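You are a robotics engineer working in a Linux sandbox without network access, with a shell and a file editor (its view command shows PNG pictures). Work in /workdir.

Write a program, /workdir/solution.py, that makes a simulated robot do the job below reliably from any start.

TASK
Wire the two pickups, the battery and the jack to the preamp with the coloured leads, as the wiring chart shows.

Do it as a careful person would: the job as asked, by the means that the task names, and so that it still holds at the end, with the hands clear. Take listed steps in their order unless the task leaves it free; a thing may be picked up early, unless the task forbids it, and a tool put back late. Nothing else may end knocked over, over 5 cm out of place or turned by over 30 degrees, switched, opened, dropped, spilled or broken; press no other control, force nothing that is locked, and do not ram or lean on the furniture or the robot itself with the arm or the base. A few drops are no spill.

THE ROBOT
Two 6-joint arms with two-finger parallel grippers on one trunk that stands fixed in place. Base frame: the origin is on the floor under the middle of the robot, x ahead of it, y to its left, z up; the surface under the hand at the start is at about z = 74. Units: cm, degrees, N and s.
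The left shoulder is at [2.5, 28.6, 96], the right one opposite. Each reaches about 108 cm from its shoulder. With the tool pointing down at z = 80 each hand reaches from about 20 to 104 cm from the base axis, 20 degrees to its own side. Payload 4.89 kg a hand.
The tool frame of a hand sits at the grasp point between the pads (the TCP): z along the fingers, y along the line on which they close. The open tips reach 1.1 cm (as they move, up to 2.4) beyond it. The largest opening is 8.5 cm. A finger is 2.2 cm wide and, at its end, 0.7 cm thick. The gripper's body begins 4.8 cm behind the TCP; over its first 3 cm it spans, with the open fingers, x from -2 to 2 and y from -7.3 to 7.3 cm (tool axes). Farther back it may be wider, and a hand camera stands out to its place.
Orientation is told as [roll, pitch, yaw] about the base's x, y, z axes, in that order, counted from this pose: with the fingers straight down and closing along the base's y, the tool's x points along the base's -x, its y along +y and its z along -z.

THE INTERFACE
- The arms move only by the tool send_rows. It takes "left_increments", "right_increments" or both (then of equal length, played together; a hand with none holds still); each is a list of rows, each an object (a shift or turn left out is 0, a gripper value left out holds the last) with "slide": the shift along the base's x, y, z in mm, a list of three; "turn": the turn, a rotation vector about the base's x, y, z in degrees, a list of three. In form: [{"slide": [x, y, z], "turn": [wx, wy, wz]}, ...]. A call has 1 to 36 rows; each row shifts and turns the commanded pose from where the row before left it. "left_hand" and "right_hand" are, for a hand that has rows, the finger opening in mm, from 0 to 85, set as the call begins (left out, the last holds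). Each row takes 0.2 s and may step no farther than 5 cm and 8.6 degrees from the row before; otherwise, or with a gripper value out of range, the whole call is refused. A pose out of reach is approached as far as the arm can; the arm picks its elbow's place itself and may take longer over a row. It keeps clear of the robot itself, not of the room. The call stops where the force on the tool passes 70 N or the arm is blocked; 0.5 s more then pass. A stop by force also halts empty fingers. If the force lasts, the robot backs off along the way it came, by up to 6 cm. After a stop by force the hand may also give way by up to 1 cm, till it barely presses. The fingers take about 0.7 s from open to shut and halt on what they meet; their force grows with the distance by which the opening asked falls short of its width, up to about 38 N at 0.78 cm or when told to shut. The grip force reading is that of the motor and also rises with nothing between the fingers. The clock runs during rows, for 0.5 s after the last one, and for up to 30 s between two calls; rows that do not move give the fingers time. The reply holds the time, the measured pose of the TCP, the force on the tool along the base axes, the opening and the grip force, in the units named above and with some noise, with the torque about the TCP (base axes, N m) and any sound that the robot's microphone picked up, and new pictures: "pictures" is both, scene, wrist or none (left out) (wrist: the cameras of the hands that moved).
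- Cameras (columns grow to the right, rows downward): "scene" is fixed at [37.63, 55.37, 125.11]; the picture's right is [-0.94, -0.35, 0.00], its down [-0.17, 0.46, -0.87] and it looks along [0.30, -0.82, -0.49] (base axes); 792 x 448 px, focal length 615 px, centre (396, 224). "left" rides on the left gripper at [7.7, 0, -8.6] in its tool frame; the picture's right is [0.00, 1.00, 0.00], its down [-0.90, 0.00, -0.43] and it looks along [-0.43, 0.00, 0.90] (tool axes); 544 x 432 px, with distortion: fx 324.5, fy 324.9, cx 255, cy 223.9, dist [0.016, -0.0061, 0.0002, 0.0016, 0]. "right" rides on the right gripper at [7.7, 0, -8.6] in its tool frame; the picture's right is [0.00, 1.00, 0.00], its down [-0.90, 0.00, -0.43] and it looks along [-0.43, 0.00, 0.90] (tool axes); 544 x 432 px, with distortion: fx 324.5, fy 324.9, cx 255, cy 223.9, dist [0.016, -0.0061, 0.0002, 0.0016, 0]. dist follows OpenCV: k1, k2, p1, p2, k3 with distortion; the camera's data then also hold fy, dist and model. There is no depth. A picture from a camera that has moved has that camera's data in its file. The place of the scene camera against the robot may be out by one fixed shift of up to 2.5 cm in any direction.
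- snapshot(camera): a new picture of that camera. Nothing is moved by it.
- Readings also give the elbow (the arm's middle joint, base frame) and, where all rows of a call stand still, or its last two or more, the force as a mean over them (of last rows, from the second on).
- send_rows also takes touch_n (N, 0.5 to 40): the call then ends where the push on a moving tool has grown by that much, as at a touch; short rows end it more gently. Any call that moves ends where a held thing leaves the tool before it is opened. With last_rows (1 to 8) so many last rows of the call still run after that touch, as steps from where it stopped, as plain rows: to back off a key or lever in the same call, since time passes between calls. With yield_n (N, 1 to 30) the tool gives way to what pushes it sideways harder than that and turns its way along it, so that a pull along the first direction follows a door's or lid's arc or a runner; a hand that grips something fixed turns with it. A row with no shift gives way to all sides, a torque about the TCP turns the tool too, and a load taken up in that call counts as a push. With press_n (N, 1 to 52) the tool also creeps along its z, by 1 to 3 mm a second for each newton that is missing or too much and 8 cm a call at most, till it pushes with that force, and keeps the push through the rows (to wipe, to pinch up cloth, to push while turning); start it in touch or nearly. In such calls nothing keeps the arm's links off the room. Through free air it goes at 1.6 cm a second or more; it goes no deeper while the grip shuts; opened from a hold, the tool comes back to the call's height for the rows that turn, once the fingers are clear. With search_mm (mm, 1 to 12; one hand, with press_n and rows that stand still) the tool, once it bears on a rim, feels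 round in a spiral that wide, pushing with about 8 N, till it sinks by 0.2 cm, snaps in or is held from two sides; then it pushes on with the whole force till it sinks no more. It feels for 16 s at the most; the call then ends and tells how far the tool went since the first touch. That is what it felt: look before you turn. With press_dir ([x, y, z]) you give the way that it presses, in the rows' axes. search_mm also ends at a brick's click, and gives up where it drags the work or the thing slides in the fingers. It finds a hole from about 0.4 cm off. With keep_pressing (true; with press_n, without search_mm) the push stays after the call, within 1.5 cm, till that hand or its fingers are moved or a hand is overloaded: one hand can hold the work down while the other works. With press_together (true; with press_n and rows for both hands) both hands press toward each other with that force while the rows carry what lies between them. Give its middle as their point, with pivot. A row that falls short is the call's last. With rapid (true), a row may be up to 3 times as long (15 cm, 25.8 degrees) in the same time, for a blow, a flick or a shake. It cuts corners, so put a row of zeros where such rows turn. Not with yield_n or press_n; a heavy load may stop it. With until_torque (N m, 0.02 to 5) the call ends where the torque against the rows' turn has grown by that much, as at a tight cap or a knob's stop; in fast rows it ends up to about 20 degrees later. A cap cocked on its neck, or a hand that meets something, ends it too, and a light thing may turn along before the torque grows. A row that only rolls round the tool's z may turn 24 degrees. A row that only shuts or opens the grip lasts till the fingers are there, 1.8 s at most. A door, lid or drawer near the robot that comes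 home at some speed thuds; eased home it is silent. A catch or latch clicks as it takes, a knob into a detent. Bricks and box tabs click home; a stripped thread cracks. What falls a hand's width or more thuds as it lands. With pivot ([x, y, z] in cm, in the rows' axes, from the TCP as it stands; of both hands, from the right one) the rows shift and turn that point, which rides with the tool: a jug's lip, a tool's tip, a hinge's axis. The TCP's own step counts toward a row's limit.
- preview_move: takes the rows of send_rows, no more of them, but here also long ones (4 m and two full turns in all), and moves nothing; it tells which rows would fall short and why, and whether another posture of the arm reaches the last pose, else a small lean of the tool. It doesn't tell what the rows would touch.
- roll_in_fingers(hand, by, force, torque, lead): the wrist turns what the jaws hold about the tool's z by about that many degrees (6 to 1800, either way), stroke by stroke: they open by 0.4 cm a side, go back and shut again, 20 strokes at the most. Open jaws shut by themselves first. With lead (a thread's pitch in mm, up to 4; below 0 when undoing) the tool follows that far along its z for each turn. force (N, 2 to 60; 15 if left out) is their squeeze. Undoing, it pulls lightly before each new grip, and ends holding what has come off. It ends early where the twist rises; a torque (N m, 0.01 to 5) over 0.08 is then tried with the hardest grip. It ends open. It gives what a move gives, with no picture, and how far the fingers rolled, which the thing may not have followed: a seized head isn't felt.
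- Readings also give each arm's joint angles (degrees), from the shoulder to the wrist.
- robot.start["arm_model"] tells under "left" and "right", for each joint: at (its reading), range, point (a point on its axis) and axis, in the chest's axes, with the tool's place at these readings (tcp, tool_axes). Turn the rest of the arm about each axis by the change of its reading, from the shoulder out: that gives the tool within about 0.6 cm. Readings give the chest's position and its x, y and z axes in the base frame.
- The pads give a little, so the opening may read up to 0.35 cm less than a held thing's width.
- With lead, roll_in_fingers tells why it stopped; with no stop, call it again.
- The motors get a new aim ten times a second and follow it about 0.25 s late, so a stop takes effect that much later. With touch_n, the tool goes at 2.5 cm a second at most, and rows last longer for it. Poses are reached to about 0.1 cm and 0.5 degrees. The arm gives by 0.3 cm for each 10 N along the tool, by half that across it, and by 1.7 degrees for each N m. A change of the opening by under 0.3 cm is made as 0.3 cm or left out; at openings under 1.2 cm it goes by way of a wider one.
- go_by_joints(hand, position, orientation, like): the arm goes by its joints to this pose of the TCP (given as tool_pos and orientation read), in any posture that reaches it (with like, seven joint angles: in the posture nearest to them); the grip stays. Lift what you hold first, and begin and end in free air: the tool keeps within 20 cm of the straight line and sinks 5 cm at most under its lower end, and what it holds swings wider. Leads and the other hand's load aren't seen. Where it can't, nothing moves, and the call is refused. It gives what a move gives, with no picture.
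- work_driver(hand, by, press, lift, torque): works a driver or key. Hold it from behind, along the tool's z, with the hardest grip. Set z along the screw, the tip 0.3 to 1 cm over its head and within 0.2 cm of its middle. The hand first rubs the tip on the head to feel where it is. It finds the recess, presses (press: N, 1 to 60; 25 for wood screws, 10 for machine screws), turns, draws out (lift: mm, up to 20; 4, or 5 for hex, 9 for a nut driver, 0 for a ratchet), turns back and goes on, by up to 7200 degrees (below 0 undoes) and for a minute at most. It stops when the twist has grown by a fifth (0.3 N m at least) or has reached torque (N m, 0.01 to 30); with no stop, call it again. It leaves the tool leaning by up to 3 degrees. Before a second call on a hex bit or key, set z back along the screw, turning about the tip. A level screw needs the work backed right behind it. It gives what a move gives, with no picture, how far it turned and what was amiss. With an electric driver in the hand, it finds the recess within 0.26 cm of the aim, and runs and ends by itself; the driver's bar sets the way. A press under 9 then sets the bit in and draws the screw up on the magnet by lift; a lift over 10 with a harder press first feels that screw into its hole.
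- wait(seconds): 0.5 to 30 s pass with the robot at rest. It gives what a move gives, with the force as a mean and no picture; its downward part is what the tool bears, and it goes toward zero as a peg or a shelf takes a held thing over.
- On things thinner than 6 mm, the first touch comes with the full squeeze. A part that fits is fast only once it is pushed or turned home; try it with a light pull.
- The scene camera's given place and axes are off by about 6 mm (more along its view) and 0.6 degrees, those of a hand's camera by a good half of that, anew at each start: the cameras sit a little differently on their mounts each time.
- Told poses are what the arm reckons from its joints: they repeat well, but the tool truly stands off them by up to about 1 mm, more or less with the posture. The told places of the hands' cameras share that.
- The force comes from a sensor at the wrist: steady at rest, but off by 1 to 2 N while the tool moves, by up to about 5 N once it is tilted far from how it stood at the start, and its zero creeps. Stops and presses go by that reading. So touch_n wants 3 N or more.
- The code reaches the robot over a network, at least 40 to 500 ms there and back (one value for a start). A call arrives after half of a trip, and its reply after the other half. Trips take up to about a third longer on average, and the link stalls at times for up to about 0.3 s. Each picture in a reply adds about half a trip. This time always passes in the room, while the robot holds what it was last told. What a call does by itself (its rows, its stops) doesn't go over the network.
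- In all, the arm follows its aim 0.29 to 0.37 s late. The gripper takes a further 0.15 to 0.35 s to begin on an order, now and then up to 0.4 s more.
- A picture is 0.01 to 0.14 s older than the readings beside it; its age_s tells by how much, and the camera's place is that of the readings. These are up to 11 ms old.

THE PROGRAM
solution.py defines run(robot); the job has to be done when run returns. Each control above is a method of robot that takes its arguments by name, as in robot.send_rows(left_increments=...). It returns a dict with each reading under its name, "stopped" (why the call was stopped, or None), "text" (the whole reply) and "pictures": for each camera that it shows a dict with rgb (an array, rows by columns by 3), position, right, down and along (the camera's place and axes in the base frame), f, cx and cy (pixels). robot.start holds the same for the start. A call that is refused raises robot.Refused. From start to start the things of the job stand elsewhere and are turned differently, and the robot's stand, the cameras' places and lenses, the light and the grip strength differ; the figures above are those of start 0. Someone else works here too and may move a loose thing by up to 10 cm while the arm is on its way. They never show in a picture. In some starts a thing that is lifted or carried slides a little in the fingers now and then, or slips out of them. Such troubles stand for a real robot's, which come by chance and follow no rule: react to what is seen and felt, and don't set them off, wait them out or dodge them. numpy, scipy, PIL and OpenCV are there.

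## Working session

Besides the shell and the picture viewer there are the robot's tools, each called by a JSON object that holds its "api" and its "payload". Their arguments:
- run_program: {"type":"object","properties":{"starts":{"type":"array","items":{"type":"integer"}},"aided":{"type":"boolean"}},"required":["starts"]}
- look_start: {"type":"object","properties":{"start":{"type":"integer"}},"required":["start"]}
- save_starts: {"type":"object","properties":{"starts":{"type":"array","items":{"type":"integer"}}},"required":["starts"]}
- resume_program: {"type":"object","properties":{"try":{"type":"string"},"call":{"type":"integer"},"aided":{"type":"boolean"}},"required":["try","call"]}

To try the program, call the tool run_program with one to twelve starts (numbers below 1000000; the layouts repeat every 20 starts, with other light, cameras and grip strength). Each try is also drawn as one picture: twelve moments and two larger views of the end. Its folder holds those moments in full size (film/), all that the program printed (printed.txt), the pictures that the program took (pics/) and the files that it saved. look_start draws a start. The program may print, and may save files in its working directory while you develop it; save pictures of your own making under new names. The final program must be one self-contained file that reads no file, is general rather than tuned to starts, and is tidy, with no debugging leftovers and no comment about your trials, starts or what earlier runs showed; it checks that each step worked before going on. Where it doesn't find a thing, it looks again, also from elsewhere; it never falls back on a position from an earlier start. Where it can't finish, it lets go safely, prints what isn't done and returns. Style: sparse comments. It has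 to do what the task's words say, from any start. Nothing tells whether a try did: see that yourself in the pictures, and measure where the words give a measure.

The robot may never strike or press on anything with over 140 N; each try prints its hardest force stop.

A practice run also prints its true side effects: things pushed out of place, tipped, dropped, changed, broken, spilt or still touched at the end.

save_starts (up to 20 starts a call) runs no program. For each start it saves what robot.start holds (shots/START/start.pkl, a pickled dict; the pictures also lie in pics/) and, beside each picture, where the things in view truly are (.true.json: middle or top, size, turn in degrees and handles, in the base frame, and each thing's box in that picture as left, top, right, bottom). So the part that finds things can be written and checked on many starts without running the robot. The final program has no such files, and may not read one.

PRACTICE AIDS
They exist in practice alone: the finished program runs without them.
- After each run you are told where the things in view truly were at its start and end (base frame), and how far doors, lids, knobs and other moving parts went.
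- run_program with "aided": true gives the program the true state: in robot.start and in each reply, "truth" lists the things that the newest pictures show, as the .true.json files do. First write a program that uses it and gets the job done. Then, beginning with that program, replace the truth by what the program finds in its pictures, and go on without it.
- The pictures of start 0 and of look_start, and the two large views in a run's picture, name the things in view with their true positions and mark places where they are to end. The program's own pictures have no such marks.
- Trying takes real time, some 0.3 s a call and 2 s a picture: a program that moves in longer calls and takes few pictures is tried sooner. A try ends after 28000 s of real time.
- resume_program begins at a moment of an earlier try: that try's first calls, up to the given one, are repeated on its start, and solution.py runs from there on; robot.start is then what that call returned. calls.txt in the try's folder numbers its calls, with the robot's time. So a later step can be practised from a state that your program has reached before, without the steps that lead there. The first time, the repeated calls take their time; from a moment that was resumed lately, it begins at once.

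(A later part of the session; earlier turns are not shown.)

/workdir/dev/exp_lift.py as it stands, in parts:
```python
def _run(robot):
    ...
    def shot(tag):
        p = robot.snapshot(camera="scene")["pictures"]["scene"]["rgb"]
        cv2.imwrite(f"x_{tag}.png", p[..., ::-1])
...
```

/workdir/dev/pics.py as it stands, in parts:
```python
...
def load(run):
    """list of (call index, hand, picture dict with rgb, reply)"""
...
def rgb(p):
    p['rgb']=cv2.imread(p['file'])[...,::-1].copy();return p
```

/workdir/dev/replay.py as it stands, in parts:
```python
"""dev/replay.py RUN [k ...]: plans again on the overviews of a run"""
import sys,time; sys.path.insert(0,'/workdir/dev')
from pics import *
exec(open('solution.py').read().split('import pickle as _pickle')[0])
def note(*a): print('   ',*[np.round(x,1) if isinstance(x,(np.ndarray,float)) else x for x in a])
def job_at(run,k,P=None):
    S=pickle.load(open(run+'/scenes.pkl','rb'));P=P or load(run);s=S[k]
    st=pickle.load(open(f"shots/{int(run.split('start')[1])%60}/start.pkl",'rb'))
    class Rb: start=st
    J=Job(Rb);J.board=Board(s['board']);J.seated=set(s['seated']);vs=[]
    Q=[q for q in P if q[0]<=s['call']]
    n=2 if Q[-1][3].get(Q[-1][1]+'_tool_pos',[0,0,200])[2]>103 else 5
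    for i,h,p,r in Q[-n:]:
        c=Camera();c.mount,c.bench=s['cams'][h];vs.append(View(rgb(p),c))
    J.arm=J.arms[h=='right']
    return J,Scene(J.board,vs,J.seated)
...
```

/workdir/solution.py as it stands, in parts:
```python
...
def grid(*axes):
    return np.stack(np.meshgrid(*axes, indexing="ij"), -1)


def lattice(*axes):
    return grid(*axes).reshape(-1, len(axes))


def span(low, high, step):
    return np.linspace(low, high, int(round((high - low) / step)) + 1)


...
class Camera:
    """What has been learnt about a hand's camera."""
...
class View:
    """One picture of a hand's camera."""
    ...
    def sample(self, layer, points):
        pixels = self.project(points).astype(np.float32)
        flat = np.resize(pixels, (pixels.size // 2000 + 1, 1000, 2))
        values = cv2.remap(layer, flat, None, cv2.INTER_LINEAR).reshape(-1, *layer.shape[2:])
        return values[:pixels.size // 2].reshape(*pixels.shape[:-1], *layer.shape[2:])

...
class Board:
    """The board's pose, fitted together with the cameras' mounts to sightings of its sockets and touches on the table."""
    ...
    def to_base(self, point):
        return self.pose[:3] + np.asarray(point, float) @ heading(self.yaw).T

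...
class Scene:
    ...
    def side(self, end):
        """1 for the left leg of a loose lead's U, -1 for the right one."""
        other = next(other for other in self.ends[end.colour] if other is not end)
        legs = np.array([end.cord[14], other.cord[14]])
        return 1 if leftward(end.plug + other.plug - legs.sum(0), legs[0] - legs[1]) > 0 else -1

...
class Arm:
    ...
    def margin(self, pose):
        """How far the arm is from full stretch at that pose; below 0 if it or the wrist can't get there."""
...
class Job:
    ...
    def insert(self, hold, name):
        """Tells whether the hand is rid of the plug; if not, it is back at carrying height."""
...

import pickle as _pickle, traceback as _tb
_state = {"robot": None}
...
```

View /workdir/tmp/m.png

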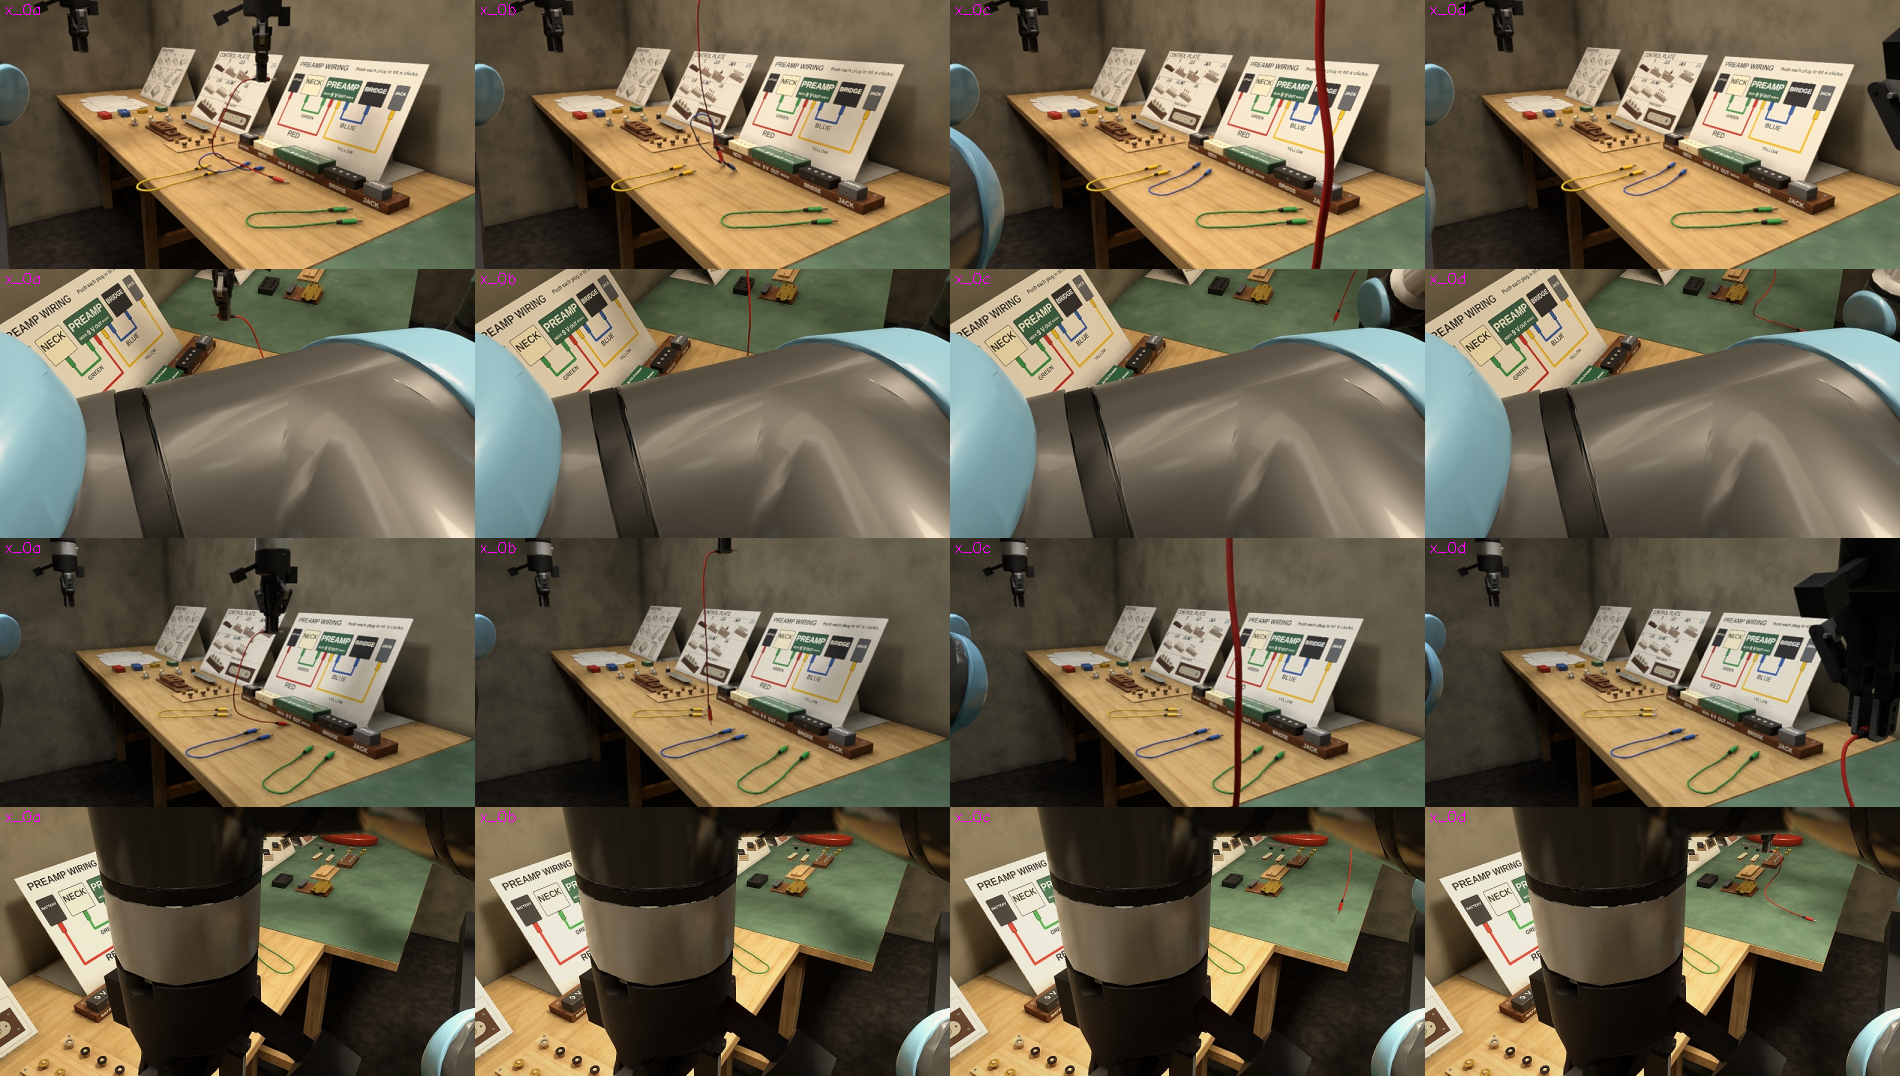

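View /workdir/tmp/m2.png

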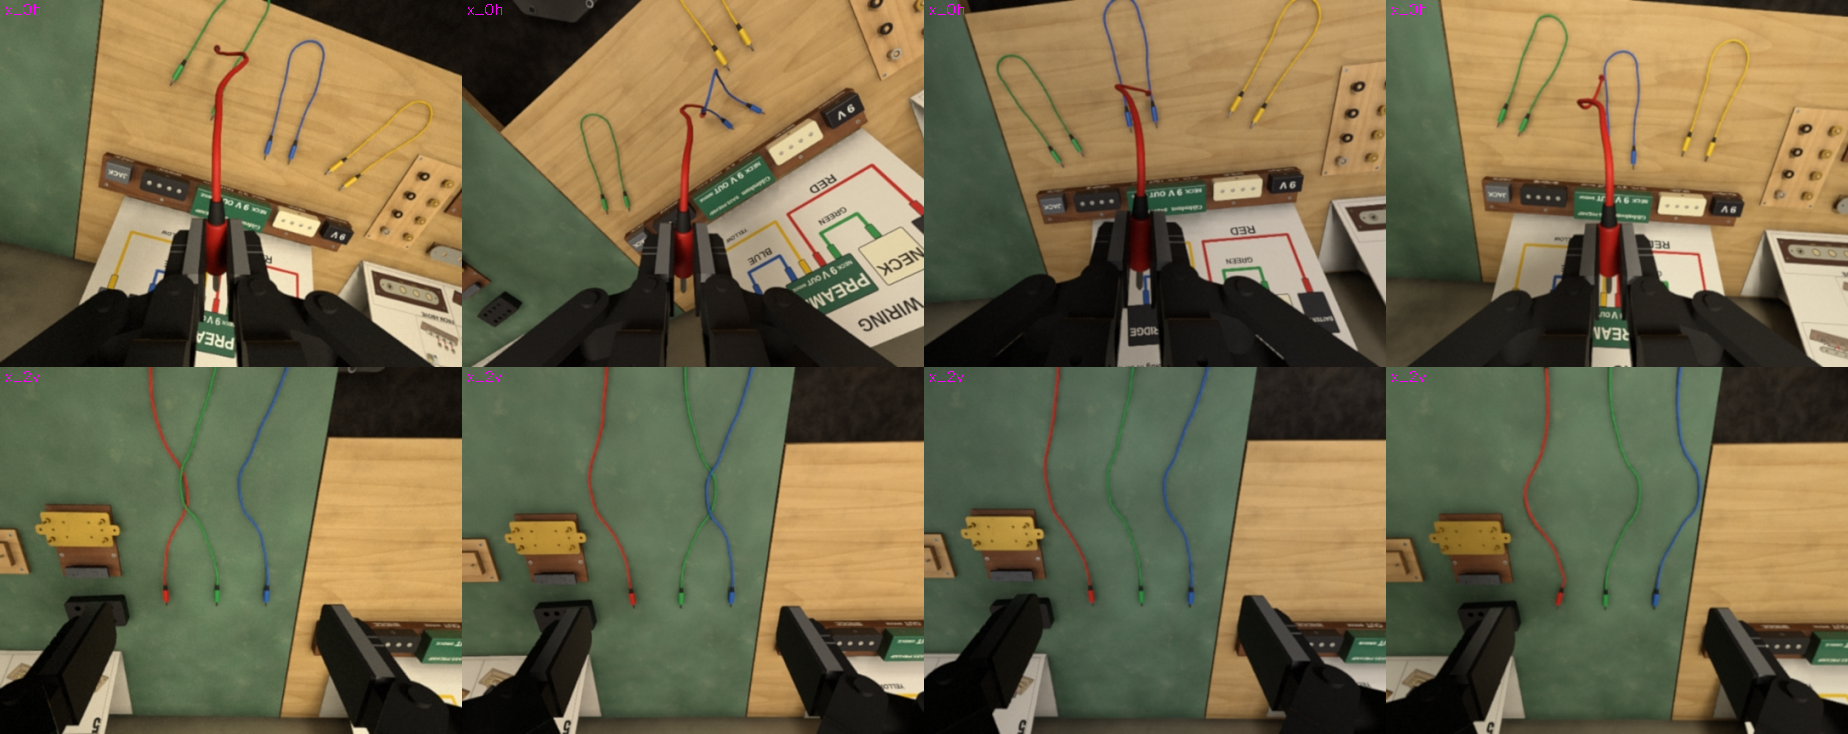

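```bash
cd /workdir
cat dev/pics.py; cat > tmp/t1.py <<'E'
import sys; sys.path.insert(0,'/workdir/dev')
from pics import *
exec(open('solution.py').read().split('import pickle as _pickle')[0])
import glob
ims=[]
for run in sorted(glob.glob('runs/016*'))+sorted(glob.glob('runs/015*')):
    S=pickle.load(open(run+'/scenes.pkl','rb'));P=load(run);s=S[0];B=Board(s['board'])
    out=[]
    for i,h,p,r in [q for q in P if q[0]<=s['call'] and q[1]!='scene'][-2:]+[q for q in P if q[1]=='right'][-3:-2]*('016' in run):
        c=Camera();c.mount,c.bench=s['cams'][h];v=View(rgb(p),c)
        G=B.to_base(lattice(span(-30,-4,.5),span(-44,-32,.5),[0]));ok=v.sample(v.clear,G)>.99
        if ok.sum()>100:
            t=v.sample(v.tint,G[ok]);m=np.median(t,0);out.append(f"{h[0]} {m.round(2)} d90 {np.percentile(np.linalg.norm((t-m)[:,:2],axis=1),90):.2f}")
    print(run,*out)
run='runs/016_start7';S=pickle.load(open(run+'/scenes.pkl','rb'));P=load(run);s=S[0];B=Board(s['board'])
for i,h,p,r in P:
    if h=='right' and r['right_tool_pos'][1]<-30 and r['right_tool_pos'][2]>100:
        c=Camera();c.mount,c.bench=s['cams'][h];v=View(rgb(p),c)
G=B.to_base(grid(span(-55,15,.125)[::-1],span(-75,-15,.125)[::-1],[0])[:,:,0]);im=v.sample(v.rgb,G).clip(0,255).astype(np.uint8)[...,::-1].copy()
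st=pickle.load(open('shots/0/start.pkl','rb'));p=st['pictures']['scene'];v2=View(p,Camera());B0=Board([76.5,-10,74,0])
G=B0.to_base(grid(span(-55,15,.125)[::-1],span(-75,-15,.125)[::-1],[0])[:,:,0]);im2=v2.sample(v2.rgb,G).clip(0,255).astype(np.uint8)[...,::-1].copy()
for m in (im,im2):
    for x in range(-50,15,10): cv2.putText(m,str(x),(0,int((15-x)*8)),0,.4,(255,255,255));cv2.line(m,(0,int((15-x)*8)),(480,int((15-x)*8)),(200,200,200))
    for y in range(-70,-15,10): cv2.putText(m,str(y),(int((-15-y)*8),10),0,.4,(255,255,255));cv2.line(m,(int((-15-y)*8),0),(int((-15-y)*8),560),(200,200,200))
cv2.imwrite('tmp/m.png',np.hstack([im,im2]))
class Rb: start=st
J=Job(Rb)
for h in (2.4,9.5,25,36,43,47,50):
    a=J.arms[1];print(h,[ (y,max([x for x in range(20,110) if a.margin(np.array([x,y,74+h,0,0]))>0.3],default=None)) for y in (-50,-30,-10,0,10,20,30)])
E
python3 tmp/t1.py
```

```text
import pickle, glob, json, re, numpy as np, cv2
def load(run):
    """list of (call index, hand, picture dict with rgb, reply)"""
    L=pickle.load(open(run+'/log.pkl','rb'))
    files={}
    for f in sorted(glob.glob(run+'/pics/*.png')):
        m=re.search(r'(\d+)_(\w+)\.png',f)
        if int(m[1])>0: files.setdefault(m[2],[]).append(f)
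    out=[];n={}
    for i,(name,k,r) in enumerate(L):
        for h,p in r['pictures'].items():
            j=n.get(h,0);n[h]=j+1
            out.append((i+1,h,dict(p,file=files[h][j]),r))
    return out
def rgb(p):
    p['rgb']=cv2.imread(p['file'])[...,::-1].copy();return p
runs/016_start1 r [-0.41  0.2  -0.21] d90 0.02 r [-0.41  0.21 -0.22] d90 0.05
runs/016_start12 r [-0.43  0.23 -0.21] d90 0.03 r [-0.43  0.24 -0.09] d90 0.05
runs/016_start13 r [-0.42  0.21 -0.21] d90 0.03 r [-0.42  0.22 -0.3 ] d90 0.14
runs/016_start7 r [-0.41  0.2  -0.32] d90 0.03 r [-0.41  0.21 -0.18] d90 0.18
runs/015_start60 l [-0.38  0.19 -0.21] d90 0.02
runs/015_start61 l [-0.4   0.2  -0.21] d90 0.02
runs/015_start62 l [-0.41  0.2  -0.15] d90 0.02
runs/015_start66 l [-0.44  0.2  -0.27] d90 0.03
runs/015_start67 l [-0.42  0.2  -0.19] d90 0.02
runs/015_start72 l [-0.38  0.2  -0.23] d90 0.03
runs/015_start73 l [-0.45  0.24  0.11] d90 0.02
runs/015_start78 l [-0.42  0.2  -0.07] d90 0.03
2.4 [(-50, 96), (-30, 96), (-10, 91), (0, 87), (10, 80), (20, 72), (30, 62)]
9.5 [(-50, 96), (-30, 95), (-10, 90), (0, 86), (10, 80), (20, 71), (30, 60)]
25 [(-50, 92), (-30, 91), (-10, 86), (0, 81), (10, 75), (20, 66), (30, 54)]
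36 [(-50, 87), (-30, 86), (-10, 81), (0, 76), (10, 69), (20, 59), (30, 44)]
43 [(-50, 83), (-30, 82), (-10, 76), (0, 71), (10, 63), (20, 52), (30, 35)]
47 [(-50, 80), (-30, 79), (-10, 73), (0, 67), (10, 59), (20, 47), (30, 26)]
50 [(-50, 77), (-30, 77), (-10, 70), (0, 64), (10, 56), (20, 43), (30, None)]
```

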